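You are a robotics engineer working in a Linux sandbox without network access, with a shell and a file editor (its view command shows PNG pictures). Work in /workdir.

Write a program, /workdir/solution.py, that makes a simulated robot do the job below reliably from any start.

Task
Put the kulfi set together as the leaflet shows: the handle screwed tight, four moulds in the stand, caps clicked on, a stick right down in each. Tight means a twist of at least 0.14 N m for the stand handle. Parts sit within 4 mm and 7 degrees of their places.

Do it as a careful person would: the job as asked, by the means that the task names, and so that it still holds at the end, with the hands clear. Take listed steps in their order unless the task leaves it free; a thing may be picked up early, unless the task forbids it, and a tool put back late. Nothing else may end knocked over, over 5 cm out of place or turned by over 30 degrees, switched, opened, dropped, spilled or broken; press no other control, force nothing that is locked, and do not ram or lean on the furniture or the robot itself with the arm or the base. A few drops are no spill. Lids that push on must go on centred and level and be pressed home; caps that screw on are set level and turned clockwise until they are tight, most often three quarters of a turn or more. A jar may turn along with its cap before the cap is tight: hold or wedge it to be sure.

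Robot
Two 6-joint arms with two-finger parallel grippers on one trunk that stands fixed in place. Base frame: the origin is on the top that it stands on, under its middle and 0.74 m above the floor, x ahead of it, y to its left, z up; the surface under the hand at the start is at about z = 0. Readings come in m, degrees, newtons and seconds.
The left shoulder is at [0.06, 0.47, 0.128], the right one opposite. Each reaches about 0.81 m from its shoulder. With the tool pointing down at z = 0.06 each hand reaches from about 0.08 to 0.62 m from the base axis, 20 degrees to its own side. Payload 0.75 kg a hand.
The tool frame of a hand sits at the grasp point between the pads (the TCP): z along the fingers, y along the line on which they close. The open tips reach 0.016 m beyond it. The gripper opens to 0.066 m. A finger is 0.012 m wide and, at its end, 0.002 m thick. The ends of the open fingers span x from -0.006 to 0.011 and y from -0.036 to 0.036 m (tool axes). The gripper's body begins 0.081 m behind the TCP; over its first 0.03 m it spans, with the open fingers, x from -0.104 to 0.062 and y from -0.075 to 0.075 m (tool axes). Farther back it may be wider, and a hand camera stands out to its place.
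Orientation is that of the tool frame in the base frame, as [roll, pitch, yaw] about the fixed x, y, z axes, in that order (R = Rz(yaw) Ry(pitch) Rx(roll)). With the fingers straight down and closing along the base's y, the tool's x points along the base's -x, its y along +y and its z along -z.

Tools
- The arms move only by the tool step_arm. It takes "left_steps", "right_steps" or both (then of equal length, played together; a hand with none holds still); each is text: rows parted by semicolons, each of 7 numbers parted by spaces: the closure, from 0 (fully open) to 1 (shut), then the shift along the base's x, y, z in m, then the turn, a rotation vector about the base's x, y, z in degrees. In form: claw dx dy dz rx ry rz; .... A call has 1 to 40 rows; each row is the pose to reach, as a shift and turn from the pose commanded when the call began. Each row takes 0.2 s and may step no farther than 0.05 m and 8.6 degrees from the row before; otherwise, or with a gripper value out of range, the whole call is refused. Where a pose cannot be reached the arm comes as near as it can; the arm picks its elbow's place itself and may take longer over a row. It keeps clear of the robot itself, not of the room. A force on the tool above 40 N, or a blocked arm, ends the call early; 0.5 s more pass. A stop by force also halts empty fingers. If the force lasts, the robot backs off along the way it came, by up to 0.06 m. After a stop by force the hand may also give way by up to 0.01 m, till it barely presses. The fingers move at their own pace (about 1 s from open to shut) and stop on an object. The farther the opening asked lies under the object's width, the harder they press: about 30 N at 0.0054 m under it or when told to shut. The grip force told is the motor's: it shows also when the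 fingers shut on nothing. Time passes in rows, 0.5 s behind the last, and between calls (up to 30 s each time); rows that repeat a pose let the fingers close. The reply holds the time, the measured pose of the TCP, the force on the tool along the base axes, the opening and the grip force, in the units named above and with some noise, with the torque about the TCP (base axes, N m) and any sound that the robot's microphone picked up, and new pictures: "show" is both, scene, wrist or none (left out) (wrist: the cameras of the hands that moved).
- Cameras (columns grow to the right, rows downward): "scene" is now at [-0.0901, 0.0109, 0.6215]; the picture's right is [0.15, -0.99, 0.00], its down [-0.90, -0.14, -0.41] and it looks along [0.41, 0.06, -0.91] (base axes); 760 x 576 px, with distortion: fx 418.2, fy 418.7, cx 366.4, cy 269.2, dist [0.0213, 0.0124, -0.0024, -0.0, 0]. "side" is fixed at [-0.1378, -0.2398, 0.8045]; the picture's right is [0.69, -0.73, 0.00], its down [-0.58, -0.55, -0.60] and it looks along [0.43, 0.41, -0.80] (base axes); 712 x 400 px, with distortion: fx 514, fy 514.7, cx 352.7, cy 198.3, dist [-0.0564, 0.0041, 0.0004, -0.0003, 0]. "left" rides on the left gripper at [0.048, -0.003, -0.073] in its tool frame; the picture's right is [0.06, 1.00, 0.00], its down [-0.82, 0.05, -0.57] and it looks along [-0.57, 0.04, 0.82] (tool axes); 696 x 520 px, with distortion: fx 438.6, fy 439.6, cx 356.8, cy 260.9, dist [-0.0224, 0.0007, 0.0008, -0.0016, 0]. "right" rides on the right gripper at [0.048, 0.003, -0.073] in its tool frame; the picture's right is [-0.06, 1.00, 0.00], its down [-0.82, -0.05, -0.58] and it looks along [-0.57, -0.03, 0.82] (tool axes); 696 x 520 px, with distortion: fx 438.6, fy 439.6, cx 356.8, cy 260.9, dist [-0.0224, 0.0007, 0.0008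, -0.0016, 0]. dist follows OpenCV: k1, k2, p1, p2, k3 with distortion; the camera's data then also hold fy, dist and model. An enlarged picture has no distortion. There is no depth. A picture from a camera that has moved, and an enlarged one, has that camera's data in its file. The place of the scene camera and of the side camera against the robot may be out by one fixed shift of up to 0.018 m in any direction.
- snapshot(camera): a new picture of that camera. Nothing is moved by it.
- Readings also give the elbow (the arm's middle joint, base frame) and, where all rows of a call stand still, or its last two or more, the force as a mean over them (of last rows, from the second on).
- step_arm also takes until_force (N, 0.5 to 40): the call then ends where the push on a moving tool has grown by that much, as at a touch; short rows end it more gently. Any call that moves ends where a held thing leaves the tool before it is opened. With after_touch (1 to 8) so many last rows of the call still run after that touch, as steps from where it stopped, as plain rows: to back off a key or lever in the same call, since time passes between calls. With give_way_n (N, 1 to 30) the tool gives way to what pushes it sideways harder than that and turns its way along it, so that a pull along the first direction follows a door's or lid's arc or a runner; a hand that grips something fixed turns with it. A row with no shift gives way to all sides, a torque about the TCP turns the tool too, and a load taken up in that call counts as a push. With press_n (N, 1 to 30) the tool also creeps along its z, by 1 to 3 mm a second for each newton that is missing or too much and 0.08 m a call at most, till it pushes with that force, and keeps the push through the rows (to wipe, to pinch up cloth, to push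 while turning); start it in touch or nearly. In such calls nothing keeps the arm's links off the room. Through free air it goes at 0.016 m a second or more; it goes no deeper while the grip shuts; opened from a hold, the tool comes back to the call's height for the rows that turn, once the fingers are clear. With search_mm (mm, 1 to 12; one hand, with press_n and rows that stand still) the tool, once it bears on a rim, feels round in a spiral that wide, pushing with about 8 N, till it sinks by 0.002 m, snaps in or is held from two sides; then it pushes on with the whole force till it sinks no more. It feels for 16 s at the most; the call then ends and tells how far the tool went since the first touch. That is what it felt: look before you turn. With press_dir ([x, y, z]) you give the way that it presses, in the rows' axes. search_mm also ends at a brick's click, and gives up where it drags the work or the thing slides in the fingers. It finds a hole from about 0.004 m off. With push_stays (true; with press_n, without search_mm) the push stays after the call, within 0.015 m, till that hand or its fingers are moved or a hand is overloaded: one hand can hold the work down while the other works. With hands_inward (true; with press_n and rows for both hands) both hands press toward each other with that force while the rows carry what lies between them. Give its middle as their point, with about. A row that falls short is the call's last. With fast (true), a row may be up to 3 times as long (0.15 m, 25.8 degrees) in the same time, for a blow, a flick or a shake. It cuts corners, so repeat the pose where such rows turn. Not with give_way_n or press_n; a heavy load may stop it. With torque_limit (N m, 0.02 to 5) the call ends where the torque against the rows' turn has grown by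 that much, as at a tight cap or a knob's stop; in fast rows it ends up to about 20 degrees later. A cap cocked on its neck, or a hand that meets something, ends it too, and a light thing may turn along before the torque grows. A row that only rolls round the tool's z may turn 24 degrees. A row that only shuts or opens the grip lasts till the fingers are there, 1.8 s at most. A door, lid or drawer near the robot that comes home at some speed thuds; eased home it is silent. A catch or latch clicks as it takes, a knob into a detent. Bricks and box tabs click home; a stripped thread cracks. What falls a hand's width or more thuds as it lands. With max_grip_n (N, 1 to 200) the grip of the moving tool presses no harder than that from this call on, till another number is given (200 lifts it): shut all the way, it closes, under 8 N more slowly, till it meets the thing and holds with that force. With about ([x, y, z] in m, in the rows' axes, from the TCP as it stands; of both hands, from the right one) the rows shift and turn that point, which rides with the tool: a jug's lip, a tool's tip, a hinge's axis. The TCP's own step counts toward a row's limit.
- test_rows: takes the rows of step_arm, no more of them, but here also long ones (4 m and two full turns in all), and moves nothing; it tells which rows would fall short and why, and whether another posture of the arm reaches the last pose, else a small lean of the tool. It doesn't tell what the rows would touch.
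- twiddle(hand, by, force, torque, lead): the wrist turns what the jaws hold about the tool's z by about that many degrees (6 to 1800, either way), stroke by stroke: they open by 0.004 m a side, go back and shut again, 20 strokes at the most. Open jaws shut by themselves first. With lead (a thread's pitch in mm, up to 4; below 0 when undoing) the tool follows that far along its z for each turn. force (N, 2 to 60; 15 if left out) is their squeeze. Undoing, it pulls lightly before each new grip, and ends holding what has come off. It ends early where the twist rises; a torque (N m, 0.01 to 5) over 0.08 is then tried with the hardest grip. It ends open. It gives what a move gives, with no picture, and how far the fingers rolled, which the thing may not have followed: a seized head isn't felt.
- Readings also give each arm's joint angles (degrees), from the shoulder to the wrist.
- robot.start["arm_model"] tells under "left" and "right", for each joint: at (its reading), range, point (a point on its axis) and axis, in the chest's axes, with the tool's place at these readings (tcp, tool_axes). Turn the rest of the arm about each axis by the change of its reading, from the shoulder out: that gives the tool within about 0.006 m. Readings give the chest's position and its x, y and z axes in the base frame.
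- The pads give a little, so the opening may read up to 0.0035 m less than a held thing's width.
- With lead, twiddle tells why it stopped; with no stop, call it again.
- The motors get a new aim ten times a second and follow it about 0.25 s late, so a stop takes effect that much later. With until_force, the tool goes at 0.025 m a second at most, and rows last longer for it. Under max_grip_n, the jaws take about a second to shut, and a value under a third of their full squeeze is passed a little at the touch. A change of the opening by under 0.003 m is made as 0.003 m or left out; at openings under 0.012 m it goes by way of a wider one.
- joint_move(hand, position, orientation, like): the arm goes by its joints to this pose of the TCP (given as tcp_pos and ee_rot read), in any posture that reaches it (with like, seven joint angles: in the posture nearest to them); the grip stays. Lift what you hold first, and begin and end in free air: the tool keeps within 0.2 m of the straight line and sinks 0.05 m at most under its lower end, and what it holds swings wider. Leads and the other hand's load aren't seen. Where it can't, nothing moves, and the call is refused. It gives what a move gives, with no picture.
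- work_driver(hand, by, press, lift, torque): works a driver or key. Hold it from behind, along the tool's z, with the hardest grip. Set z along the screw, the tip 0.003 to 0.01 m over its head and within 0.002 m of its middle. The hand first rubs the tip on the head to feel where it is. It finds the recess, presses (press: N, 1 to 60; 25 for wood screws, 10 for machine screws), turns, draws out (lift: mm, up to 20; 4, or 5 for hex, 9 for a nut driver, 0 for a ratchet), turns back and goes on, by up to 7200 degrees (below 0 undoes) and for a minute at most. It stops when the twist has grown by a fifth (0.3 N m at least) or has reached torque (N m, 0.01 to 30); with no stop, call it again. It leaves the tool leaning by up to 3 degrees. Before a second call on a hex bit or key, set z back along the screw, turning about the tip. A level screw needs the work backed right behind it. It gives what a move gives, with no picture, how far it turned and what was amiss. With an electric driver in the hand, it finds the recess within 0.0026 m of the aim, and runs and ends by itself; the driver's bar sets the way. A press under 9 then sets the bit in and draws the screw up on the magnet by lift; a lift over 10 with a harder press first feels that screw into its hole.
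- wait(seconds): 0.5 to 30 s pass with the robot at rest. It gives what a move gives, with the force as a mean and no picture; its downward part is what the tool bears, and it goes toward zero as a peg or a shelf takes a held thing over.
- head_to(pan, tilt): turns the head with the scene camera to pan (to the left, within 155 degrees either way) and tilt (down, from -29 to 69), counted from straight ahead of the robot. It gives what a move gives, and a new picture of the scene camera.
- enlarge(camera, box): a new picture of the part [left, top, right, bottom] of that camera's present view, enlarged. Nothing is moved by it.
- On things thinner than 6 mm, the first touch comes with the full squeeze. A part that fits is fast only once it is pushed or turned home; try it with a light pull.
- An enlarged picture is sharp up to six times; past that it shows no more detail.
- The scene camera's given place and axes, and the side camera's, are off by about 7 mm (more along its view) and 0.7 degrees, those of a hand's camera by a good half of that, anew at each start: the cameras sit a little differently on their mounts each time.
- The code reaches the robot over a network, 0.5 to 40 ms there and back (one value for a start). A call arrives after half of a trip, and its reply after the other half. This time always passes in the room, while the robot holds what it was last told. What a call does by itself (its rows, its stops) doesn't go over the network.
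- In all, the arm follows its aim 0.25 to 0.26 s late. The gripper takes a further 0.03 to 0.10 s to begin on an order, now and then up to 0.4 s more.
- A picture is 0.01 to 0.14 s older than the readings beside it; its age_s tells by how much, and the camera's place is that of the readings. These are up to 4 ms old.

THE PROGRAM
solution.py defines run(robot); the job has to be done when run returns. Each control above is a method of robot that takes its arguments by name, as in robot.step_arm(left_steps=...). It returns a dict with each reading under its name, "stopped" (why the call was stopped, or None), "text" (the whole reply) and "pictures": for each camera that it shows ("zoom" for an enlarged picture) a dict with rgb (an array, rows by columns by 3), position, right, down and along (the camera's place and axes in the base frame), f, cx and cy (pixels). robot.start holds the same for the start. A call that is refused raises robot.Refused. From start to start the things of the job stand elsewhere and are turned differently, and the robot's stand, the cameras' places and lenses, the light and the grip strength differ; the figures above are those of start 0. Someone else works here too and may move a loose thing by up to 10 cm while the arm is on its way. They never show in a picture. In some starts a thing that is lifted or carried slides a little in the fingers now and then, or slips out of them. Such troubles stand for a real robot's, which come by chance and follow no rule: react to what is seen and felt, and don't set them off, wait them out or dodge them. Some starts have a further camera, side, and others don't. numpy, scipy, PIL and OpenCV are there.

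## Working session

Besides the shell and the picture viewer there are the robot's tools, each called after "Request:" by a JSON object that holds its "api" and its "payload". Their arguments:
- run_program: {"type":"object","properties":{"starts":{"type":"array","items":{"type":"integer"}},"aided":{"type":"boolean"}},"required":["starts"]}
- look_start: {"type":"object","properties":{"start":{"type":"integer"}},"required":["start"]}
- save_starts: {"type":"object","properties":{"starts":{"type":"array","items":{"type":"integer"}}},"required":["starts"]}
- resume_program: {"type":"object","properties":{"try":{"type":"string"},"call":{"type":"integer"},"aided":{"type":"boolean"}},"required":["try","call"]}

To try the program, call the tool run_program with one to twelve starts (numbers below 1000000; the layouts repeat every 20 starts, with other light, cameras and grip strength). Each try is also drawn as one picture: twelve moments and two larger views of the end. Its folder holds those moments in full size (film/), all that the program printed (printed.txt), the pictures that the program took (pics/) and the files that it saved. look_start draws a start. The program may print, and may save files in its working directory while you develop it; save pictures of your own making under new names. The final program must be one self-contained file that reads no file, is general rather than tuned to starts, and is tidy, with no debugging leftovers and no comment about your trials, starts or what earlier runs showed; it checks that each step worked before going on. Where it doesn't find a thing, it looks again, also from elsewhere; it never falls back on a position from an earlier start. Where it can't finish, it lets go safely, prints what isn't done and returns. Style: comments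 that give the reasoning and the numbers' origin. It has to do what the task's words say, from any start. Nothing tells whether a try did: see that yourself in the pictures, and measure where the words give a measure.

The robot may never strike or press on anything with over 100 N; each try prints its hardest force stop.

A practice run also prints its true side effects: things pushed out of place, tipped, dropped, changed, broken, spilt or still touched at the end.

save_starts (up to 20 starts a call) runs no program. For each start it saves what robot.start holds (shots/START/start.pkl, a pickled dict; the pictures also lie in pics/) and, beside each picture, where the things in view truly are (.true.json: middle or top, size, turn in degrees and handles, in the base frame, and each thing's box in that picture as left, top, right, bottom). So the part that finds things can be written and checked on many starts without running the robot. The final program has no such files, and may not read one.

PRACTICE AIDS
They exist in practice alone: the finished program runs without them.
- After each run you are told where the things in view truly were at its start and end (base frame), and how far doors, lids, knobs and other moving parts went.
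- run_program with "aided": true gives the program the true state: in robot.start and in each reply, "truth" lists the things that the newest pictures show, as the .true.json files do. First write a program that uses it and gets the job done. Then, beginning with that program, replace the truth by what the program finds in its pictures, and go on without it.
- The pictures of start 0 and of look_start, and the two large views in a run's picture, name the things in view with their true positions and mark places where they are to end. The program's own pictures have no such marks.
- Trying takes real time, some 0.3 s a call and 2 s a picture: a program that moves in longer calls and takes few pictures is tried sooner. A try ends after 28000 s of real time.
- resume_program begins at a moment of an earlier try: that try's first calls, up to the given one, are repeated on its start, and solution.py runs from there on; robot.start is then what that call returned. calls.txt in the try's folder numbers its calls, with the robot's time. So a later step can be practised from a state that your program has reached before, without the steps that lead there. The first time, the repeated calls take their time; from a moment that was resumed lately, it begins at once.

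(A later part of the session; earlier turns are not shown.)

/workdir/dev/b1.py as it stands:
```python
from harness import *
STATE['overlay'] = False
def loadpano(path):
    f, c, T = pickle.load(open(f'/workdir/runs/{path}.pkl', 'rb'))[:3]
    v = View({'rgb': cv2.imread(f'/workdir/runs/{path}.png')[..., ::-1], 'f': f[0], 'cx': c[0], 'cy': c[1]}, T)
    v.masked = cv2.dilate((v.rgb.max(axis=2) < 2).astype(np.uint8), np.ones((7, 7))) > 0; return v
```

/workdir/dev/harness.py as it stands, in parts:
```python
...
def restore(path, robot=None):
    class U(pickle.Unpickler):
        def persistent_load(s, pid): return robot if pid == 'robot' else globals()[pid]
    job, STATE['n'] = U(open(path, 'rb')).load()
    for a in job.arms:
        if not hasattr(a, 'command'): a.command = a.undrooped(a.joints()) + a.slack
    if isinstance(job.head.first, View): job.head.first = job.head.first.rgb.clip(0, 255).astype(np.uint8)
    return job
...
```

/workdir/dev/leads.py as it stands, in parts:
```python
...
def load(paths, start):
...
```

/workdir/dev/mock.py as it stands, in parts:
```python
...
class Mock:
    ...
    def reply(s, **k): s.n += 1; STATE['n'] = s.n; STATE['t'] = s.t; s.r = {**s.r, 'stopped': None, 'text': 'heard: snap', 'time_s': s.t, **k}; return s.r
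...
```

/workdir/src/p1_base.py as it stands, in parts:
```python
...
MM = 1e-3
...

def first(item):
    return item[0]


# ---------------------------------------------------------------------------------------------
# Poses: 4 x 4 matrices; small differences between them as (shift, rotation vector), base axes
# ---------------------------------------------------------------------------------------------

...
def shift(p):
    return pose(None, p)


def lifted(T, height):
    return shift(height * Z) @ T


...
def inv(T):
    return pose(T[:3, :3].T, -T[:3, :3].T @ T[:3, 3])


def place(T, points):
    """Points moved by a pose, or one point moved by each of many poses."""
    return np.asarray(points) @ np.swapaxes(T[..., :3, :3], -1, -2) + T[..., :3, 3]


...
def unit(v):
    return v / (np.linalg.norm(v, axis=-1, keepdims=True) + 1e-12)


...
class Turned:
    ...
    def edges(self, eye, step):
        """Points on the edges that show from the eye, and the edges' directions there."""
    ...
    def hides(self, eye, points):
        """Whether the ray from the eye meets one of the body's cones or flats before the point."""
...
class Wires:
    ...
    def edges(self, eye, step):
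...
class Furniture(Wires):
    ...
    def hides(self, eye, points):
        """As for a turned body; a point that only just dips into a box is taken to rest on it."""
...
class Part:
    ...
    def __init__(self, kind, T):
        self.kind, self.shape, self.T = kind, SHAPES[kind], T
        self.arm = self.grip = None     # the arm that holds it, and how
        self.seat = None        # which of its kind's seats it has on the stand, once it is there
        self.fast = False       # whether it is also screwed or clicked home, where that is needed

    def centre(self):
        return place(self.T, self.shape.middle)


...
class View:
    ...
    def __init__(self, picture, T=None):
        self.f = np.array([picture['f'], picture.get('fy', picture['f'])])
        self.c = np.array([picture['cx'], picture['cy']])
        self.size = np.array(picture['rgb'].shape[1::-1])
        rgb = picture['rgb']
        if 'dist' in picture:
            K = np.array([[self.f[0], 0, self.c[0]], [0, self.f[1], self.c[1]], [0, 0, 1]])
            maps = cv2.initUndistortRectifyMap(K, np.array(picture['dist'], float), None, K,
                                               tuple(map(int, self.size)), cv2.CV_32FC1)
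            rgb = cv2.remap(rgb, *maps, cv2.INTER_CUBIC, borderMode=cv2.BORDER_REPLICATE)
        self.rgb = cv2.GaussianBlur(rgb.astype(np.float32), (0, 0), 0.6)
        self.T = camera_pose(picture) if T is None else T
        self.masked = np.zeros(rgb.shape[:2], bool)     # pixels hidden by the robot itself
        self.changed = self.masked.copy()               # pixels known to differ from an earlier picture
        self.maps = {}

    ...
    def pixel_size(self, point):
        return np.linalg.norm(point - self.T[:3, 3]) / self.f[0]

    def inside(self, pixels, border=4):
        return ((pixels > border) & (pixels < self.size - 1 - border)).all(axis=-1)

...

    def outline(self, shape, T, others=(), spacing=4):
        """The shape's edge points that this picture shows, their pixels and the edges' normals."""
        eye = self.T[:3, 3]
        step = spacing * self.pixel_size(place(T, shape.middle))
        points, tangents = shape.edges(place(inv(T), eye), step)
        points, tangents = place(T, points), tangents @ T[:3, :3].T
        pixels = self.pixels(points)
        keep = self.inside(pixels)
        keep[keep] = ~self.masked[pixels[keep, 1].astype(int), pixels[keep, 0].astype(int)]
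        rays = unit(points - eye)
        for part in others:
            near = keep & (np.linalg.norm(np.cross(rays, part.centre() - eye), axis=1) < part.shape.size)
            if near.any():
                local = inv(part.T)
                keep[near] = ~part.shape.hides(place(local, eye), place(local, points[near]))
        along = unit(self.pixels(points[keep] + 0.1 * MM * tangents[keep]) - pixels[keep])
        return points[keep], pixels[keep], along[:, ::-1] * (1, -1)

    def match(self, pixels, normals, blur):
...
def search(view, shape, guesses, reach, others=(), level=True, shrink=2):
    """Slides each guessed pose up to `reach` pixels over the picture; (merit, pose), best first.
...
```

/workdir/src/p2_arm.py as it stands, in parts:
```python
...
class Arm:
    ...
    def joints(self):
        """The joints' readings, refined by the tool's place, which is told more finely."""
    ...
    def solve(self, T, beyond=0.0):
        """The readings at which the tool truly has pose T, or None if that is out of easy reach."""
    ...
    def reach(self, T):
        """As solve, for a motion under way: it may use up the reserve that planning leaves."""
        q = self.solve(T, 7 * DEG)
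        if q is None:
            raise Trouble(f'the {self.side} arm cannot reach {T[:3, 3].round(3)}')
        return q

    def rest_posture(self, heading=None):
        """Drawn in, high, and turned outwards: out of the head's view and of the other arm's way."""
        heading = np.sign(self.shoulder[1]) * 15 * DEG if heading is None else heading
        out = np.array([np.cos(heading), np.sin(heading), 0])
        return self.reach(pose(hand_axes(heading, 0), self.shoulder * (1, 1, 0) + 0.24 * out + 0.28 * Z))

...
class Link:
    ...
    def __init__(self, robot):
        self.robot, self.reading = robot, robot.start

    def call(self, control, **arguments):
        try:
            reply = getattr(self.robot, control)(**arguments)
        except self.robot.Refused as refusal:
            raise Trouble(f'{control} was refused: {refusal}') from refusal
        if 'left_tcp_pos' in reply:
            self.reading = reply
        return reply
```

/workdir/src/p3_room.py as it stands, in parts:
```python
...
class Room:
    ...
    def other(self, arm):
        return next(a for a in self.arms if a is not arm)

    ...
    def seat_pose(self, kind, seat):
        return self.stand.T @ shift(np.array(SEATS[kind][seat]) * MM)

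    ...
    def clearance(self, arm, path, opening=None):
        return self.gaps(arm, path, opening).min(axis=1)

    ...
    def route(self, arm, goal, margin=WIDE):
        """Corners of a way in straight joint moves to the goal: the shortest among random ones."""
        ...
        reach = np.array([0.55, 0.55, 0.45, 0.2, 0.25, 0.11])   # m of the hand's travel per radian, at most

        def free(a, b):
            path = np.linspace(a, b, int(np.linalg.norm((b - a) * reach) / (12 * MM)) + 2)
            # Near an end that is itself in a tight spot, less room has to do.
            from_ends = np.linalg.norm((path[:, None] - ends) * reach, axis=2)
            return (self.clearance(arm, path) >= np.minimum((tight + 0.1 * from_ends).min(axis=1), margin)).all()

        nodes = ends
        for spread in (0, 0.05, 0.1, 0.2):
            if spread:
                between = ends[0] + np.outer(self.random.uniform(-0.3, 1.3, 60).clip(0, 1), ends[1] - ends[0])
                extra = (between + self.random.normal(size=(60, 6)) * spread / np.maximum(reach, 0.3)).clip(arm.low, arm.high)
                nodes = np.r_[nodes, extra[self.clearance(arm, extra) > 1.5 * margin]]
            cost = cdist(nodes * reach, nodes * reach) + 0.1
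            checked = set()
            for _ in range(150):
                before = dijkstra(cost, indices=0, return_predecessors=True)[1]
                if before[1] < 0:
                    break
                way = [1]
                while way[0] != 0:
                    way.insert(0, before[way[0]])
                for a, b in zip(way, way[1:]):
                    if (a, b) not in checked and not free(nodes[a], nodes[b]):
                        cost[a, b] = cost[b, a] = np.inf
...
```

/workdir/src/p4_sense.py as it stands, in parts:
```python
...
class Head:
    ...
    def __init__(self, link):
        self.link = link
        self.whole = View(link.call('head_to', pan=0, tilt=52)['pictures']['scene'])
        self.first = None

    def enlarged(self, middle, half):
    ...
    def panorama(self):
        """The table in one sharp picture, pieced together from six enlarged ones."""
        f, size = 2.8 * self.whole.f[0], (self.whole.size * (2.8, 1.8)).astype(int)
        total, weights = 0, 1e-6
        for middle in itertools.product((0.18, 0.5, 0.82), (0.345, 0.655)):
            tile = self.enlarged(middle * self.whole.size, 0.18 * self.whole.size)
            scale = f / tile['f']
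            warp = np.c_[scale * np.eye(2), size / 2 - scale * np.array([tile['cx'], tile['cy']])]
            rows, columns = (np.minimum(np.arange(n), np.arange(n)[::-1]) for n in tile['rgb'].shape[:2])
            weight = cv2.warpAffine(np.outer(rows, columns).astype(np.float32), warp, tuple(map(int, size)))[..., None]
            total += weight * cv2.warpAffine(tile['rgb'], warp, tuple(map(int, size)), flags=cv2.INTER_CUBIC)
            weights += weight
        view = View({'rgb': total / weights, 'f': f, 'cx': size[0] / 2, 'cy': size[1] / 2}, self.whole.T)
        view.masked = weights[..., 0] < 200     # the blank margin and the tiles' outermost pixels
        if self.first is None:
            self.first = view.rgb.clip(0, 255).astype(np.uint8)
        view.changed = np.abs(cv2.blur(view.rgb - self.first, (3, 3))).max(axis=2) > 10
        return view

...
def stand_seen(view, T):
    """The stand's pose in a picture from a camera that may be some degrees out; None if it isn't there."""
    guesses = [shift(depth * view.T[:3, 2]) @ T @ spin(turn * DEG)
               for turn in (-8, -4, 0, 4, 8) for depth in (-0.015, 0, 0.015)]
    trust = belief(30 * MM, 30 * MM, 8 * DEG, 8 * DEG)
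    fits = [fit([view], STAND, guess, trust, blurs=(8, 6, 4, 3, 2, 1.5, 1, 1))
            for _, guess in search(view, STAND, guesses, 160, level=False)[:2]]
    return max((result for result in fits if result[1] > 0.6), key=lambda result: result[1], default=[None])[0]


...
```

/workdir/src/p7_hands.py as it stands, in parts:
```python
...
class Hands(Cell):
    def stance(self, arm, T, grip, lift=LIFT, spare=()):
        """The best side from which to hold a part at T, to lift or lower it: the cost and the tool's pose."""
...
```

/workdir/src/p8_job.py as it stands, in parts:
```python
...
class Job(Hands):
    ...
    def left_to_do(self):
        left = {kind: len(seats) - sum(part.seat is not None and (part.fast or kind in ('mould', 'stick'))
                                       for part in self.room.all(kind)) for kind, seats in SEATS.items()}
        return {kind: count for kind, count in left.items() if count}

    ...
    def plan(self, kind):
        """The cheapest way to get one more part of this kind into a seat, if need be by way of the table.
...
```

```bash
cd /workdir && ls runs/ | tail -30; for r in 022_start103 022_start107 022_start101; do echo == $r; ls runs/$r | grep -v ck_ | tr '\n' ' '; echo; done; grep -n "seek\|TROUBLE\|vs truth\|PLAN" runs/022_start103/log.txt | cut -c1-260 | head -120
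```

```text
008_start0
009_start0
010_start0
011_start0
012_start0
013_start0
014_start0
015_start0
016_start0
017_start0
018_start1
018_start11
018_start13
018_start16
018_start17
018_start18
018_start2
018_start8
019_start0
019_start2
020_start0
021_start0
022_start101
022_start103
022_start104
022_start105
022_start107
022_start111
022_start113
022_start118
== 022_start103
all.pkl calls.txt detail.txt film film.png log.txt ov pano11.pkl pano11.png pano462.pkl pano462.png pano66.pkl pano66.png pics printed.txt solution.py truth463.pkl truth67.pkl 
== 022_start107
all.pkl calls.txt detail.txt film film.png log.txt ov pano11.pkl pano11.png pano447.pkl pano447.png pano539.pkl pano539.png pano553.pkl pano553.png pano67.pkl pano67.png pics printed.txt solution.py truth448.pkl truth540.pkl truth554.pkl truth68.pkl 
== 022_start101
all.pkl calls.txt detail.txt film film.png log.txt ov pano11.pkl pano11.png pano436.pkl pano436.png pano550.pkl pano550.png pano558.pkl pano558.png pano566.pkl pano566.png pano574.pkl pano574.png pano582.pkl pano582.png pano590.pkl pano590.png pano598.pkl pano598.png pano606.pkl pano606.png pano614.pkl pano614.png pano66.pkl pano66.png pics printed.txt solution.py truth437.pkl truth551.pkl truth559.pkl truth567.pkl truth575.pkl truth583.pkl truth591.pkl truth599.pkl truth607.pkl truth615.pkl truth67.pkl 
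1:[11 12s] seek leaflet 0.8 (480.3,-59.7,5.8) z(28.8,-0.4,0.86)
2:[11 12s] seek cap tray 0.77 (314.9,-141.1,-1.5) z(0.7,-0.3,1.00)
3:[11 12s] seek mould tray 0.75 (311.8,310.8,-1.8) z(0.4,0.0,1.00)
5:[11 12s] seek handle 0.37 (294.1,97.7,53.9) z(2.3,-1.5,1.00)
6:[11 12s] seek handle 0.74 (413.5,-204.6,3.3) z(-0.0,-0.2,1.00)
7:[11 12s] seek mould 0.79 (203.2,268.7,29.5) z(57.3,0.7,-0.00)
8:[11 12s] seek mould 0.75 (202.3,348.9,29.8) z(57.3,0.6,-0.00)
9:[11 12s] seek mould 0.79 (331.3,270.0,29.5) z(57.3,0.7,-0.00)
10:[11 12s] seek mould 0.77 (330.5,350.3,29.4) z(57.3,0.6,0.00)
11:[11 12s] seek cap 0.8 (220.9,-71.7,4.2) z(-0.6,0.2,1.00)
12:[11 12s] seek cap 0.79 (283.4,-125.9,4.1) z(-1.1,0.4,1.00)
13:[11 12s] seek cap 0.78 (344.5,-70.2,4.5) z(-1.4,0.2,1.00)
14:[11 12s] seek cap 0.78 (407.0,-124.5,4.1) z(-1.2,0.3,1.00)
15:[11 12s] seek stick 0.73 (220.1,-206.5,4.1) z(-0.0,-0.2,1.00)
16:[11 12s] seek stick 0.75 (265.6,-206.4,4.3) z(-0.7,-1.3,1.00)
17:[11 12s] seek stick 0.69 (307.3,-203.8,4.0) z(-0.5,-0.8,1.00)
18:[11 12s] seek stick 0.71 (361.8,-208.1,4.3) z(0.1,-0.4,1.00)
22:[66 116s] seek leaflet 0.52 (480.4,-42.9,7.3) z(29.9,-0.7,0.85)
23:[66 116s] seek cap tray 0.76 (314.5,-164.0,-0.9) z(0.6,-1.2,1.00)
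24:[66 116s] seek mould tray 0.37 (312.9,310.5,1.0) z(1.0,0.2,1.00)
25:[66 116s] seek mould tray 0.76 (312.9,286.5,-0.3) z(0.4,0.6,1.00)
27:[66 116s] seek handle 0.37 (412.9,-202.6,3.3) z(-0.5,0.0,1.00)
28:[66 116s] seek handle 0.37 (295.1,74.4,53.9) z(2.1,-1.3,1.00)
29:[66 116s] seek handle 0.74 (412.9,-228.9,3.5) z(-0.1,-0.1,1.00)
30:[66 116s] seek mould 0.78 (205.4,245.9,29.3) z(57.3,0.3,-0.00)
31:[66 116s] seek mould 0.75 (205.0,326.0,29.5) z(57.3,0.2,-0.00)
32:[66 116s] seek mould 0.78 (333.7,246.3,29.4) z(57.3,0.3,0.00)
33:[66 116s] seek mould 0.77 (333.3,326.5,29.3) z(57.3,0.2,0.00)
34:[66 116s] seek cap 0.31 (221.5,-76.7,4.7) z(-0.6,0.0,1.00)
35:[66 116s] seek cap 0.33 (294.1,-121.2,4.3) z(-1.1,0.6,1.00)
36:[66 116s] seek cap 0.36 (353.2,-67.5,4.2) z(-1.2,1.8,1.00)
37:[66 116s] seek cap 0.33 (396.1,-116.3,3.9) z(-1.1,1.2,1.00)
38:[66 116s] seek cap 0.8 (220.9,-94.4,4.2) z(-0.7,0.3,1.00)
39:[66 116s] seek cap 0.79 (283.0,-149.1,4.3) z(-1.2,0.6,1.00)
40:[66 116s] seek cap 0.77 (525.0,-269.3,23.9) z(22.3,52.8,-0.02)
41:[66 116s] seek cap 0.77 (344.7,-93.8,4.6) z(-1.5,0.3,1.00)
42:[66 116s] seek stick 0.73 (219.0,-229.0,4.1) z(-0.1,-0.2,1.00)
43:[66 116s] seek stick 0.75 (264.7,-229.5,4.1) z(-0.8,-1.3,1.00)
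44:[66 116s] seek stick 0.71 (306.3,-227.2,4.0) z(-0.5,-0.8,1.00)
45:[66 116s] seek stick 0.71 (360.9,-232.0,4.3) z(0.1,-0.4,1.00)
46:[67 116s] vs truth stand[4, 1, -1] mould[3, 1, 0] stick[4, 1, 0] mould[3, 1, -1] stick[4, 1, 0] mould[3, 2, 0] stick[3, 2, -1] mould[4, 2, -1] stick[11, -2, 0] cap[4, 1, 0] cap[4, 1, 0] cap[3, 1, 1] cap[-59, 56, 1] handle[5, 1, -1] {'leaflet': 1, 'cap tray'
48:[67 116s] PLAN handle 7.0 (412.9,-228.9,3.5) z(-0.1,-0.1,1.00) right 20 (120.0,60.0,0.0) z(0.0,0.0,1.00)
58:[89 157s] PLAN handle 0.6 (120.3,59.1,0.7) z(-0.1,0.1,1.00) left 0 0
89:[224 365s] PLAN mould 2.5 (205.0,326.0,29.5) z(57.3,0.2,-0.00) left 75 2
104:[247 408s] PLAN mould 2.5 (205.4,245.9,29.3) z(57.3,0.3,-0.00) left 75 0
119:[270 446s] PLAN mould 3.0 (333.3,326.5,29.3) z(57.3,0.2,0.00) left 75 1
134:[296 487s] PLAN mould 8.0 (333.7,246.3,29.4) z(57.3,0.3,0.00) left 90 (82.2,21.8,11.0) z(49.2,-28.4,0.12)
144:[320 533s] PLAN mould 0.9 (83.7,23.7,10.4) z(49.5,-28.1,0.12) right 45 3
159:[348 580s] PLAN cap 1.9 (344.7,-93.8,4.6) z(-1.5,0.3,1.00) right 20 3
178:[383 626s] PLAN cap 2.0 (283.0,-149.1,4.3) z(-1.2,0.6,1.00) right 35 2
198:[419 686s] PLAN cap 2.4 (220.9,-94.4,4.2) z(-0.7,0.3,1.00) left 20 1
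217:[453 733s] PLAN cap inf (525.0,-269.3,23.9) z(22.3,52.8,-0.02) left 20 0
218:[453 733s] TROUBLE no hand can bring a cap to the stand
220:[462 748s] seek leaflet 0.53 (479.5,-38.5,8.0) z(30.3,-0.5,0.85)
221:[462 748s] seek cap tray 0.77 (314.5,-164.6,-1.3) z(0.5,-0.4,1.00)
222:[462 748s] seek mould tray 0.8 (312.6,286.3,0.1) z(0.7,0.7,1.00)
225:[462 748s] seek cap 0.73 (540.7,-272.1,23.5) z(14.3,55.5,-0.00)
226:[462 748s] seek stick 0.73 (218.6,-229.0,4.2) z(0.0,-0.2,1.00)
227:[462 748s] seek stick 0.75 (264.7,-229.7,4.1) z(-0.8,-1.2,1.00)
228:[462 748s] seek stick 0.71 (305.9,-227.2,4.0) z(-0.4,-0.8,1.00)
229:[462 748s] seek stick 0.75 (360.9,-232.2,4.3) z(0.1,-0.3,1.00)
230:[463 748s] vs truth stand[3, 1, 0] mould[4, 1, 0] stick[4, 1, 0] mould[3, -1, 0] stick[4, 1, 0] mould[3, 0, 0] stick[2, 2, 0] mould[4, 1, 0] stick[11, -3, 0] cap[3, 0, 0] cap[4, 1, 0] cap[4, 1, 0] cap[140, -111, 8] handle[3, 1, 0] {'leaflet': 1, 'cap tray'
232:[463 748s] PLAN cap inf (540.7,-272.1,23.5) z(14.3,55.5,-0.00) left 20 0
233:[463 748s] TROUBLE no hand can bring a cap to the stand
```

View /workdir/runs/022_start103/pano66.png

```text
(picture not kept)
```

```bash
cd /workdir && for r in runs/022_*; do echo == $r; grep "in hand" $r/log.txt | python3 -c "
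import sys,re,numpy as np
for l in sys.stdin:
    m=re.search(r'in hand (\w+) ([\d.]+) \[(.*?)\]mm \[(.*?)\]deg ([\d.]+)',l)
    a=np.array(m[3].split(),float); b=np.array(m[4].split(),float)
    if np.abs(b).max()>3.5 or (np.abs(a).max()>3.5 and m[1]!='stick') or float(m[2])<0.6: print(l.strip())
"; grep TROUBLE $r/log.txt | head -5; done; cat runs/022_start104/printed.txt
```

```text
== runs/022_start101
[427 671s] TROUBLE the cap is not where it was
[541 800s] TROUBLE the cap sits askew
[551 806s] TROUBLE no hand can bring a mould to the stand
[559 806s] TROUBLE no hand can bring a mould to the stand
[567 806s] TROUBLE no hand can bring a mould to the stand
== runs/022_start103
[236 395s] in hand mould 0.82 [-4.6  1.4 -0.4]mm [-0.3  0.3  1.2]deg 0.0361
[453 733s] TROUBLE no hand can bring a cap to the stand
[463 748s] TROUBLE no hand can bring a cap to the stand
== runs/022_start104
[296 509s] in hand mould 0.8 [-7.3 -0.4  1.5]mm [ 0.  -1.3 -0.5]deg 0.0324
[284 470s] TROUBLE the left arm finds no free way
== runs/022_start105
== runs/022_start107
[283 484s] in hand mould 0.77 [ 2.2  1.  -4.7]mm [-0.2  2.6  0.7]deg 0.0367
[542 899s] in hand cap 0.77 [-1.1  0.2  0.7]mm [-1.  -8.6  0.5]deg 0.0454
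[437 754s] TROUBLE the left arm finds no free way
[529 882s] TROUBLE the mould is not where it was
[543 899s] TROUBLE the mould is not where it was
[554 907s] TROUBLE no hand can bring a cap to the stand
== runs/022_start111
[293 475s] in hand mould 0.77 [-2.9  2.4  7.6]mm [ 0.  -4.5  1.5]deg 0.0333
== runs/022_start113
[232 399s] in hand mould 0.79 [ 2.7  0.7 -6.6]mm [-0.1  4.3  0.4]deg 0.037
[315 552s] in hand mould 0.7 [-5.  -1.   0.8]mm [ 0.  -1.7 -1.2]deg 0.0322
[278 478s] TROUBLE the left arm finds no free way
== runs/022_start118
[295 510s] in hand mould 0.78 [ 2.2  1.5 -4.7]mm [-0.3  2.7  1.2]deg 0.0369
[321 564s] in hand mould 0.75 [-3.8  0.5  0.4]mm [-0.  -0.7  0.5]deg 0.0334
Looking again: the left arm finds no free way.
```

```bash
cd /workdir && for r in 104 107 113; do grep -B6 -A12 "no free way" runs/022_start$r/log.txt | grep -v "seek\|truth" | cut -c1-200 | head -24; echo; done
```

```text
[274 444s] checkpoint 274
[274 444s] PLAN mould 8.1 (331.1,243.3,29.4) z(57.3,-0.2,0.00) left 90 (158.2,47.8,11.0) z(28.4,-49.2,0.12)
[277 463s] sight mould 0.81 [-0.6 -0.1  0.6]mm [-0.   0.  -0.2]deg
[279 465s] sight mould 0.81 [-0.5  0.  -0.8]mm [-0.  -0.4 -0.1]deg
[282 469s] gripped mould 0.0346 [ 0.  -0.4 -0.3]mm [-0.1 -0.  -0.1]deg
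[284 470s] in hand mould 0.78 [-0.2  0.4  0.8]mm [ 0.  -0.5  0.3]deg 0.0346
[284 470s] TROUBLE the left arm finds no free way
[293 483s] stand 0.78 (305.5,65.3,-0.9) z(0.0,-0.0,1.00)
[293 483s] seated mould 2 0.83 [-0.4 -0.5 -0.5]mm [-0.1  0.3 -0. ]deg
[293 483s] seated mould 1 0.79 [-0.3  1.5 -1. ]mm [0.6 0.6 0.1]deg

[423 724s] checkpoint 423
[423 724s] PLAN cap 4.0 (388.5,-93.4,3.9) z(-2.1,0.3,1.00) left 50 3
[429 745s] sight cap 0.78 [ 0.4 -0.5  0.7]mm [ 0.1  2.1 -0.1]deg
[431 747s] sight cap 0.78 [-0.3  0.7 -0.4]mm [ 0.1  0.1 -0. ]deg
[435 752s] gripped cap 0.0459 [ 0.9 -0.5  1.1]mm [-0.1  0.1  0.6]deg
[437 754s] in hand cap 0.82 [ 0.3  0.3 -1.1]mm [-0.2  0.1  0.2]deg 0.0456
[437 754s] TROUBLE the left arm finds no free way
[447 775s] stand 0.77 (362.1,61.2,0.4) z(-0.6,-0.1,1.00)
[447 775s] seated mould 3 0.8 [-0.5  1.  -1.2]mm [0.1 0.5 0.1]deg
[447 775s] seated mould 2 0.8 [-0.6  0.8 -0. ]mm [0.2 0.6 0.1]deg

[268 461s] checkpoint 268
[268 461s] PLAN mould 4.1 (152.7,190.8,29.3) z(56.9,6.8,-0.00) left 60 2
[271 470s] sight mould 0.73 [-2.2 -0.5  1.2]mm [-0.   0.1 -0.1]deg
[273 472s] sight mould 0.73 [ 0.2 -0.2  0.1]mm [ 0.  -0.  -0.1]deg
[276 476s] gripped mould 0.0367 [-1.8 -1.2 -1. ]mm [0.2 0.2 0. ]deg
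[278 478s] in hand mould 0.78 [ 0.7 -0.1 -0.1]mm [-0.1  0.8  0.1]deg 0.0364
[278 478s] TROUBLE the left arm finds no free way
[287 488s] stand 0.81 (247.5,39.0,0.1) z(-0.1,0.0,1.00)
[287 488s] seated mould 1 0.84 [-0.9  0.3 -0.5]mm [-0.1  0.3  0. ]deg
[287 488s] seated mould 0 0.82 [-0.8  1.  -0.5]mm [0.4 0.6 0.1]deg
```

```bash
cd /workdir && cat dev/mock.py; cat > dev/r1.py <<'F'
from b1 import *
import harness
def calls(run):
    out=[]
    with open(f'/workdir/runs/{run}/all.pkl','rb') as f:
        while True:
            try: out.append(pickle.load(f))
            except EOFError: return out
if __name__=='__main__':
  for run,ck,n in (('022_start104',274,284),('022_start107',423,437),('022_start113',268,278)):
    job=restore(f'/workdir/runs/{run}/ck_{ck}.pkl'); C=calls(run)
    kind=next(iter(job.left_to_do()))
    cost, part, T, arm, grip, goal = job.plan(kind)
    job.link.reading=[c for c in C[:n] if 'left_tcp_pos' in c[2]][-1][2]
    arm.held, part.arm, part.grip = part, arm, copy.copy(grip)
    room=job.room
    g = room.seat_pose(kind,goal) if isinstance(goal,int) else goal
    hover = HOVER[kind]*MM if isinstance(goal,int) else LIFT
    c,tool=job.stance(arm,g,grip,hover)
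    q=arm.reach(lifted(tool,hover))
    print(run,c,np.degrees(arm.joints()),np.degrees(q),room.clearance(arm,[arm.joints(),q]), 'other', np.degrees(room.other(arm).joints()-room.other(arm).rest_posture()))
    path=np.linspace(arm.joints(),q,20); print((room.clearance(arm,path)*1e3).round())
    for k in range(3):
        t=time.time()
        try: r=room.route(arm,q); print(len(r),time.time()-t)
        except Trouble as e: print(e,time.time()-t)
F
cd dev && python3 r1.py
```

```text
# kinematic stand-in for the simulator: no pictures, perception stubbed; runs the whole job on a layout's true places
import sys; sys.path.insert(0, '/workdir/dev')
import harness as H
from harness import *
class Mock:
    class Refused(Exception): pass
    def __init__(s, start): s.start = start; s.r = {k: v for k, v in start.items() if k != 'pictures'}; s.t = 0; s.n = 0; s.turned = 0
    def bind(s, job): s.job = job; s.cmd = {a.side: a.chain(a.command)[0] for a in job.arms}
    def reply(s, **k): s.n += 1; STATE['n'] = s.n; STATE['t'] = s.t; s.r = {**s.r, 'stopped': None, 'text': 'heard: snap', 'time_s': s.t, **k}; return s.r
    def step_arm(s, **k):
        out = {}
        for a in s.job.arms:
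            if a.side + '_steps' not in k: continue
            rows = np.array([r.split() for r in k[a.side + '_steps'].split(';')], float); s.t += .5 + .2 * len(rows)
            assert len(rows) <= 40
            P = [np.eye(4)] + [nudge(np.eye(4), r[1:] * np.repeat([1, DEG], 3)) for r in rows]
            for A, B in zip(P, P[1:]): g = gap(A, B); assert np.linalg.norm(g[:3]) <= .05 and np.linalg.norm(g[3:]) <= 8.6 * DEG, g
            s.cmd[a.side] = nudge(s.cmd[a.side], rows[-1, 1:] * np.repeat([1, DEG], 3))
            q = a.solve(s.cmd[a.side], 14 * DEG); assert q is not None
            q = q + DROOP * a.weight_torques(q); old = a.joints(); q = np.clip(old, q - a.stiction(q), q + a.stiction(q))
            if s.contact: q = np.r_[s.contact[0][:5], q[5]]
            T = a.chain(q)[0]; w = OPEN * (1 - rows[-1, 0])
            if rows[-1, 0] > .99: w = s.width; s.turned += abs(q[5] - old[5]) if s.contact else 0
            out.update({a.side + '_tcp_pos': T[:3, 3], a.side + '_ee_rot': Rotation.from_matrix(T[:3, :3]).as_euler('xyz', degrees=True), a.side + '_joint angles': np.insert(np.degrees(q), 2, 0), a.side + '_gripper_width': w, a.side + '_ft_torque': [0, 0, .4 if s.turned > 7 and w < .03 else .1]})
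        return s.reply(**out)
    contact = None; width = 0
    def joint_move(s, hand, position, orientation, like):
        s.cmd[hand] = pose(Rotation.from_euler('xyz', orientation, degrees=True).as_matrix(), position); return s.reply()
    def __getattr__(s, name): return lambda **k: s.reply()
def layout(n):
    th = {}
    for f in glob.glob(f'/workdir/shots/{n}/pics/*.true.json'):
        for t in json.load(open(f))['things']: th[(t['name'], tuple(t['centre']))] = t
    things = list(th.values()); parts = true_parts(things); get = lambda name: next((t for t in things if t['name'] == name), None)
    lv = lambda t: shift([*t['centre'][:2], 0]) @ spin((t['yaw'] + 90) * DEG)
    tray = lv(get('cap tray')); parts.append(Part('cap tray', tray))
    m = [p for p in parts if p.kind == 'mould']; parts.append(Part('mould tray', shift(np.mean([p.centre() for p in m], axis=0) * (1, 1, 0)) @ spin(heading_of(m[0].T[:3, 2]))))
    L = get('kulfi leaflet'); parts.append(Part('leaflet', (lv(L) @ shift([-.098, 0, 0]) if L else shift([tray[0, 3] + .16, tray[1, 3] + .12, 0])) @ lying(3, 60)))
    for p in parts:
        if p.kind == 'stand': p.T = on_table(p.T)
    return parts
def make(n, change=None):
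    robot = Mock(pickle.load(open(f'/workdir/shots/{n}/start.pkl', 'rb'))); job = Job(robot); robot.bind(job)
    job.room.parts = layout(n); job.room.stand = job.room.all('stand')[0]; job.calibrated = True
    if change: change(job)
    class Hd:
        def __init__(s, link): s.whole = s; s.T = shift([-.09, .01, .62])
    H.Head = Hd; H.compare = H.checkpoint = H.tell_truth = lambda *a, **k: None
    Hands.sight = lambda s, arm, part, *a, **k: part.T
    def inspect(s, arm): arm.held.T = arm.tool() @ arm.held.grip.in_hand
    Hands.inspect = inspect; Cell.survey = lambda s: None; Cell.watch_stand = lambda s: 0
    Job.aim = lambda s, arm, seat: s.room.seat_pose(arm.held.kind, seat)
    if not hasattr(Hands, '_close_in'): Hands._close_in, Arm._press, Arm._roll = Hands.close_in, Arm.press, Arm.roll
    def close_in(s, arm, tool, grip, name): robot.width = grip.width - .001; s._close_in(arm, tool, grip, name)
    def press(s, force, T): robot.contact = [s.reach(T)]; r = s._press(force, T); robot.contact = None; return r
    def roll(s, to, force=0): robot.contact = [s.joints()] if force else None; r = s._roll(to, force); robot.contact = None; return r
    Hands.close_in, Arm.press, Arm.roll = close_in, press, roll
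    return job
if __name__ == '__main__':
    for n in map(int, sys.argv[1:]):
        out = []
        def note_(*a):
            if a[0] == 'PLAN': out.append(f"{a[1][0]}{a[2]}{a[4][0].upper()}{a[5]}>{a[6] if isinstance(a[6], int) else 'T'}")
            if a[0] == 'gripped' and a[1] == 'stand': out.append('DRAG')
            if a[0] == 'TROUBLE': out.append('!')
        H.note = note_; job = make(n); t = time.time(); job.work()
        print(n, job.room.stand.T[:2, 3].round(2), f'{time.time() - t:.0f}s cpu {STATE["t"]:.0f}s {STATE["n"]}', *out, flush=True)
022_start104 0.5765284646264642 [ 34.8706  12.3308 102.3012  -0.5278  65.373   34.4968] [75.6782 24.7419 85.8881 -2.5315 62.9626 16.7136] [0.0286 0.0408] other [-0.0812 -0.0467  0.2701  0.1811  0.08   -0.2891]
[ 29.  28.  28.  32.  31.  17.   3.  -9. -27. -23. -18. -16. -15. -12. -10. -11.  -8.   6.  23.  41.]
the left arm finds no free way 7.391307592391968
2 2.94856858253479
3 4.244076490402222
022_start107 0.7297294297179786 [ 72.4568  51.4927  51.7066 -51.9976  59.0103  84.309 ] [  33.5251   13.778   102.9146   55.4841   62.3759 -102.0889] [0.0207 0.0232] other [ 0.0183  0.232  -0.1577 -0.4516 -0.2287  0.3549]
[ 21.  15.  -2. -17. -16. -15. -11. -18. -33. -40. -33. -19. -11. -12. -14.  -9.  -4.   0.  12.  23.]
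4 1.9335227012634277
the left arm finds no free way 8.92159390449524
3 2.3537869453430176
022_start113 2.5190804711985315 [ 46.731   10.6999 111.2996  22.4586  78.046   44.4022] [ 90.2354   6.2392 120.4655 -87.2445  38.5083 114.4021] [0.0275 0.015 ] other [ 0.0072  0.23   -0.1245 -0.0677 -0.3277 -0.0844]
[27. 19.  5.  3. -1. -2. -2. -4. -4. -2. -2.  2.  1.  0.  2. -2. -9. -3.  3. 15.]
3 5.779643535614014
3 3.269014358520508
3 2.87446665763855
```

```bash
cd /workdir && sed -n '/^\[5[345][0-9]/p' runs/022_start107/log.txt | cut -c1-200 | grep -v "seek stick" | head -50; grep -h "heard" runs/022_*/detail.txt | sed 's/.*\[\(.heard.*\)/\1/' | sort | uniq -c; grep -n "heard" runs/022_start10[17]/detail.txt | cut -c1-220; ls runs/021_start0 | grep pano
```

```text
[530 882s] truth [('stand', [365, 59, 32], 0, -110.0), ('mould', [317, 38, 48], 0, -109.0), ('stick', [265, -230, 72], 0, -90.0), ('mould', [344, 106, 48], 0, 169.0), ('stick', [310, -230, 72], 0, -90
[539 890s] seek leaflet 0.81 (526.8,38.4,6.5) z(28.6,0.0,0.87)
[539 890s] seek cap tray 0.78 (357.1,-163.3,0.0) z(0.5,-0.8,1.00)
[539 890s] seek mould tray 0.8 (357.1,286.7,0.7) z(0.7,0.9,1.00)
[539 890s] stand 0.75 (362.3,61.2,0.0) z(-0.4,-0.1,1.00)
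[539 890s] seated mould 2 0.48 [-0.8  1.1  0.6]mm [0.4 1.2 0.2]deg
[540 890s] vs truth stand[-3, 2, -1] mould[-2, 2, 0] stick[-4, 2, 0] mould[-4, 1, 0] stick[-4, 2, 0] mould[65, -419, -176] stick[-5, 3, -1] mould[-3, 1, 0] stick[-3, 2, -1] cap[-3, 1, 0] cap[-2, 2, 0]
[540 890s] checkpoint 540
[540 890s] PLAN cap 0.9 (407.1,82.6,122.6) z(-0.0,0.0,1.00) left 35 2
[542 899s] in hand cap 0.77 [-1.1  0.2  0.7]mm [-1.  -8.6  0.5]deg 0.0454
[543 899s] sight mould 0.32 [8.4 5.7 1.2]mm [-0.6  0.3 -0. ]deg
[543 899s] TROUBLE the mould is not where it was
[544 899s] truth [('stand', [365, 59, 32], 0, -110.0), ('mould', [317, 38, 48], 0, -109.0), ('stick', [265, -230, 72], 0, -90.0), ('mould', [344, 106, 48], 0, 169.0), ('stick', [310, -230, 72], 0, -90
[553 907s] seek leaflet 0.81 (526.8,38.4,6.6) z(28.6,0.0,0.87)
[553 907s] seek cap tray 0.78 (357.1,-163.3,-0.1) z(0.4,-0.8,1.00)
[553 907s] seek mould tray 0.8 (357.1,286.6,0.7) z(0.7,1.0,1.00)
[553 907s] stand 0.75 (362.3,61.2,-0.1) z(-0.4,-0.1,1.00)
[553 907s] seated mould 2 0.47 [-0.8  1.2  0.6]mm [0.6 1.2 0.2]deg
[553 907s] seek mould 0.35 (250.4,232.0,29.5) z(57.3,-1.2,0.01)
[553 907s] seek mould 0.35 (236.5,310.7,30.3) z(57.2,3.4,-0.01)
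[553 907s] seek mould 0.39 (373.2,250.3,29.5) z(57.3,-2.0,-0.01)
[553 907s] seek mould 0.5 (372.5,323.0,30.3) z(57.3,-1.1,-0.01)
[553 907s] seek mould 0.49 (408.0,83.9,4.0) z(1.1,-0.5,1.00)
[553 907s] seek mould 0.49 (408.0,83.9,4.0) z(1.1,-0.5,1.00)
[553 907s] seek mould 0.82 (556.1,-86.8,11.5) z(-10.8,-55.9,0.11)
[554 907s] vs truth stand[-3, 2, -1] mould[-2, 2, 0] stick[-4, 2, 0] mould[-4, 1, 0] stick[-4, 2, 0] mould[64, -416, -180] stick[-5, 3, -1] mould[-3, 1, 0] stick[-3, 2, -1] cap[-3, 1, 0] cap[-2, 2, 0]
[554 907s] checkpoint 554
[554 907s] PLAN cap inf (410.3,85.9,121.3) z(1.8,7.9,0.99) left 27 False
[554 907s] TROUBLE no hand can bring a cap to the stand
     29 'heard: snap']
runs/022_start101/detail.txt:360:360 588.4 step_arm {'left_steps': 3}  [0.2519, 0.1941, 0.1094] [-0.6, -0.1, 18.1] [0.15, -0.05, 0.03] 0.027 ['heard: snap']
runs/022_start101/detail.txt:384:384 622.9 step_arm {'left_steps': 3}  [0.3077, 0.2389, 0.1111] [0.7, 0.5, -1.8] [-0.05, -0.03, -0.02] 0.0609 ['heard: snap']
runs/022_start107/detail.txt:381:381 661.6 step_arm {'left_steps': 3}  [0.3134, 0.0331, 0.1168] [0.2, 4.6, 16.2] [-0.18, -0.16, -0.07] 0.0267 ['heard: snap']
runs/022_start107/detail.txt:421:421 721.4 step_arm {'right_steps': 3}  [0.3835, 0.0159, 0.1129] [-1.2, -1.0, 19.6] [0.25, 0.01, 0.0] 0.0273 ['heard: snap']
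runs/022_start107/detail.txt:474:474 812.7 step_arm {'left_steps': 3}  [0.3405, 0.1045, 0.1141] [1.5, -0.8, 19.5] [-0.05, 0.2, -0.05] 0.0275 ['heard: snap']
runs/022_start107/detail.txt:494:494 844.9 step_arm {'left_steps': 3}  [0.4096, 0.0834, 0.103] [-1.3, 1.0, -0.2] [-0.02, -0.09, 0.08] 0.0605 ['heard: snap']
pano602.pkl
pano602.png
pano715.pkl
pano715.png
pano727.pkl
pano727.png
pano739.pkl
pano739.png
pano751.pkl
pano751.png
pano763.pkl
pano763.png
pano775.pkl
pano775.png
pano787.pkl
pano787.png
pano799.pkl
pano799.png
pano822.pkl
pano822.png
pano834.pkl
pano834.png
```

```bash
cd /workdir && cp -r src src_v2 && python3 - <<'F'
import re
def sub(path, old, new, count=1):
    s = open(path).read(); assert s.count(old) >= 1, (path, old); open(path, 'w').write(s.replace(old, new, count))

# ---- p1
sub('src/p1_base.py', """        self.fast = False       # whether it is also screwed or clicked home, where that is needed
""", """        self.fast = False       # whether it is also screwed or clicked home, where that is needed
        self.stray = False      # found where nobody knew of it, and not yet seen from close by
""")
sub('src/p1_base.py', """        self.changed = self.masked.copy()               # pixels known to differ from an earlier picture
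""", """        self.changed = None                             # pixels that differ from an earlier picture
""")
sub('src/p1_base.py', """    def outline(self, shape, T, others=(), spacing=4):
        \"\"\"The shape's edge points that this picture shows, their pixels and the edges' normals.\"\"\"
        eye = self.T[:3, 3]
        step = spacing * self.pixel_size(place(T, shape.middle))
        points, tangents = shape.edges(place(inv(T), eye), step)
        points, tangents = place(T, points), tangents @ T[:3, :3].T
        pixels = self.pixels(points)
        keep = self.inside(pixels)
        keep[keep] = ~self.masked[pixels[keep, 1].astype(int), pixels[keep, 0].astype(int)]
        rays = unit(points - eye)
        for part in others:
            near = keep & (np.linalg.norm(np.cross(rays, part.centre() - eye), axis=1) < part.shape.size)
            if near.any():
                local = inv(part.T)
                keep[near] = ~part.shape.hides(place(local, eye), place(local, points[near]))
        along = unit(self.pixels(points[keep] + 0.1 * MM * tangents[keep]) - pixels[keep])
        return points[keep], pixels[keep], along[:, ::-1] * (1, -1)
""", """    def at(self, image, points):
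        columns, rows = self.pixels(points).astype(int).T
        return image[rows, columns]

    def shows(self, points, others):
        \"\"\"Which points are in the picture, and hidden neither by the robot nor by the other parts.\"\"\"
        eye = self.T[:3, 3]
        shown, rays = self.inside(self.pixels(points)), unit(points - eye)
        shown[shown] = ~self.at(self.masked, points[shown])
        for part in others:
            near = shown & (np.linalg.norm(np.cross(rays, part.centre() - eye), axis=1) < part.shape.size)
            if near.any():
                local = inv(part.T)
                shown[near] = ~part.shape.hides(place(local, eye), place(local, points[near]))
        return shown

    def outline(self, shape, T, others=(), spacing=4):
        \"\"\"The shape's edge points that this picture shows, their pixels and the edges' normals.\"\"\"
        step = spacing * self.pixel_size(place(T, shape.middle))
        points, tangents = shape.edges(place(inv(T), self.T[:3, 3]), step)
        points, tangents = place(T, points), tangents @ T[:3, :3].T
        shown = self.shows(points, others)
        pixels = self.pixels(points[shown])
        along = unit(self.pixels(points[shown] + 0.1 * MM * tangents[shown]) - pixels)
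        return points[shown], pixels, along[:, ::-1] * (1, -1)
""")
sub('src/p1_base.py', """def first(item):
    return item[0]
""", """def first(item):
    return item[0]


def second(item):
    return item[1]
""")

# ---- p2
sub('src/p2_arm.py', """        self.robot, self.reading = robot, robot.start
""", """        self.robot, self.reading = robot, robot.start
        self.snaps = 0      # how often a cap has been heard to snap home
""")
sub('src/p2_arm.py', """            self.reading = reply
        return reply
""", """            self.reading = reply
        self.snaps += any(line.startswith('heard') and 'snap' in line for line in reply['text'].splitlines())
        return reply
""")

# ---- p3
sub('src/p3_room.py', """        nodes = ends
        for spread in (0, 0.05, 0.1, 0.2):
            if spread:
                between = ends[0] + np.outer(self.random.uniform(-0.3, 1.3, 60).clip(0, 1), ends[1] - ends[0])
                extra = (between + self.random.normal(size=(60, 6)) * spread / np.maximum(reach, 0.3)).clip(arm.low, arm.high)
                nodes = np.r_[nodes, extra[self.clearance(arm, extra) > 1.5 * margin]]
            cost = cdist(nodes * reach, nodes * reach) + 0.1
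            checked = set()
            for _ in range(150):
""", """        # Most ways lead up and over, or in towards the shoulder: these postures are tried first.
        raised = [arm.solve(shift(inwards * (arm.shoulder - T[:3, 3]) * (1, 1, 0) + height * Z) @ T)
                  for T in arm.tool(ends) for height in (0.04, 0.08, 0.13) for inwards in (0, 0.2)]
        nodes = ends
        seeds = np.array([*ends, arm.rest_posture()] + [q for q in raised if q is not None])
        for spread in (0, 0.03, 0.06, 0.1, 0.2):
            extra = seeds[2:]
            if spread:
                a, b = self.random.choice(seeds, (2, 60))
                extra = a + self.random.uniform(-0.3, 1.3, (60, 1)).clip(0, 1) * (b - a)
                extra += self.random.normal(size=(60, 6)) * spread / np.maximum(reach, 0.3)
            extra = extra.clip(arm.low, arm.high)
            nodes = np.r_[nodes, extra[self.clearance(arm, extra) > 1.2 * margin]]
            cost = cdist(nodes * reach, nodes * reach) + 0.1
            checked = set()
            for _ in range(200):
""")

# ---- p4
sub('src/p4_sense.py', """        self.first = None
""", "")
sub('src/p4_sense.py', """        if self.first is None:
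            self.first = view.rgb.clip(0, 255).astype(np.uint8)
        view.changed = np.abs(cv2.blur(view.rgb - self.first, (3, 3))).max(axis=2) > 10
""", "")
F
sed -i 's/key=lambda result: result\[1\]/key=second/' src/p*.py
cd dev && sed -i '/job.head.first/d' harness.py && python3 r1.py
```

```text
022_start104 0.5765284646264642 [ 34.8706  12.3308 102.3012  -0.5278  65.373   34.4968] [75.6782 24.7419 85.8881 -2.5315 62.9626 16.7136] [0.0286 0.0408] other [-0.0812 -0.0467  0.2701  0.1811  0.08   -0.2891]
[ 29.  28.  28.  32.  31.  17.   3.  -9. -27. -23. -18. -16. -15. -12. -10. -11.  -8.   6.  23.  41.]
2 0.29030752182006836
2 0.2798295021057129
2 0.2648003101348877
022_start107 0.7297294297179786 [ 72.4568  51.4927  51.7066 -51.9976  59.0103  84.309 ] [  33.5251   13.778   102.9146   55.4841   62.3759 -102.0889] [0.0207 0.0232] other [ 0.0183  0.232  -0.1577 -0.4516 -0.2287  0.3549]
[ 21.  15.  -2. -17. -16. -15. -11. -18. -33. -40. -33. -19. -11. -12. -14.  -9.  -4.   0.  12.  23.]
3 1.0487890243530273
3 1.0471043586730957
3 1.1559138298034668
022_start113 2.5190804711985315 [ 46.731   10.6999 111.2996  22.4586  78.046   44.4022] [ 90.2354   6.2392 120.4655 -87.2445  38.5083 114.4021] [0.0275 0.015 ] other [ 0.0072  0.23   -0.1245 -0.0677 -0.3277 -0.0844]
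[27. 19.  5.  3. -1. -2. -2. -4. -4. -2. -2.  2.  1.  0.  2. -2. -9. -3.  3. 15.]
2 0.4751863479614258
2 0.46506762504577637
2 0.46071815490722656
```

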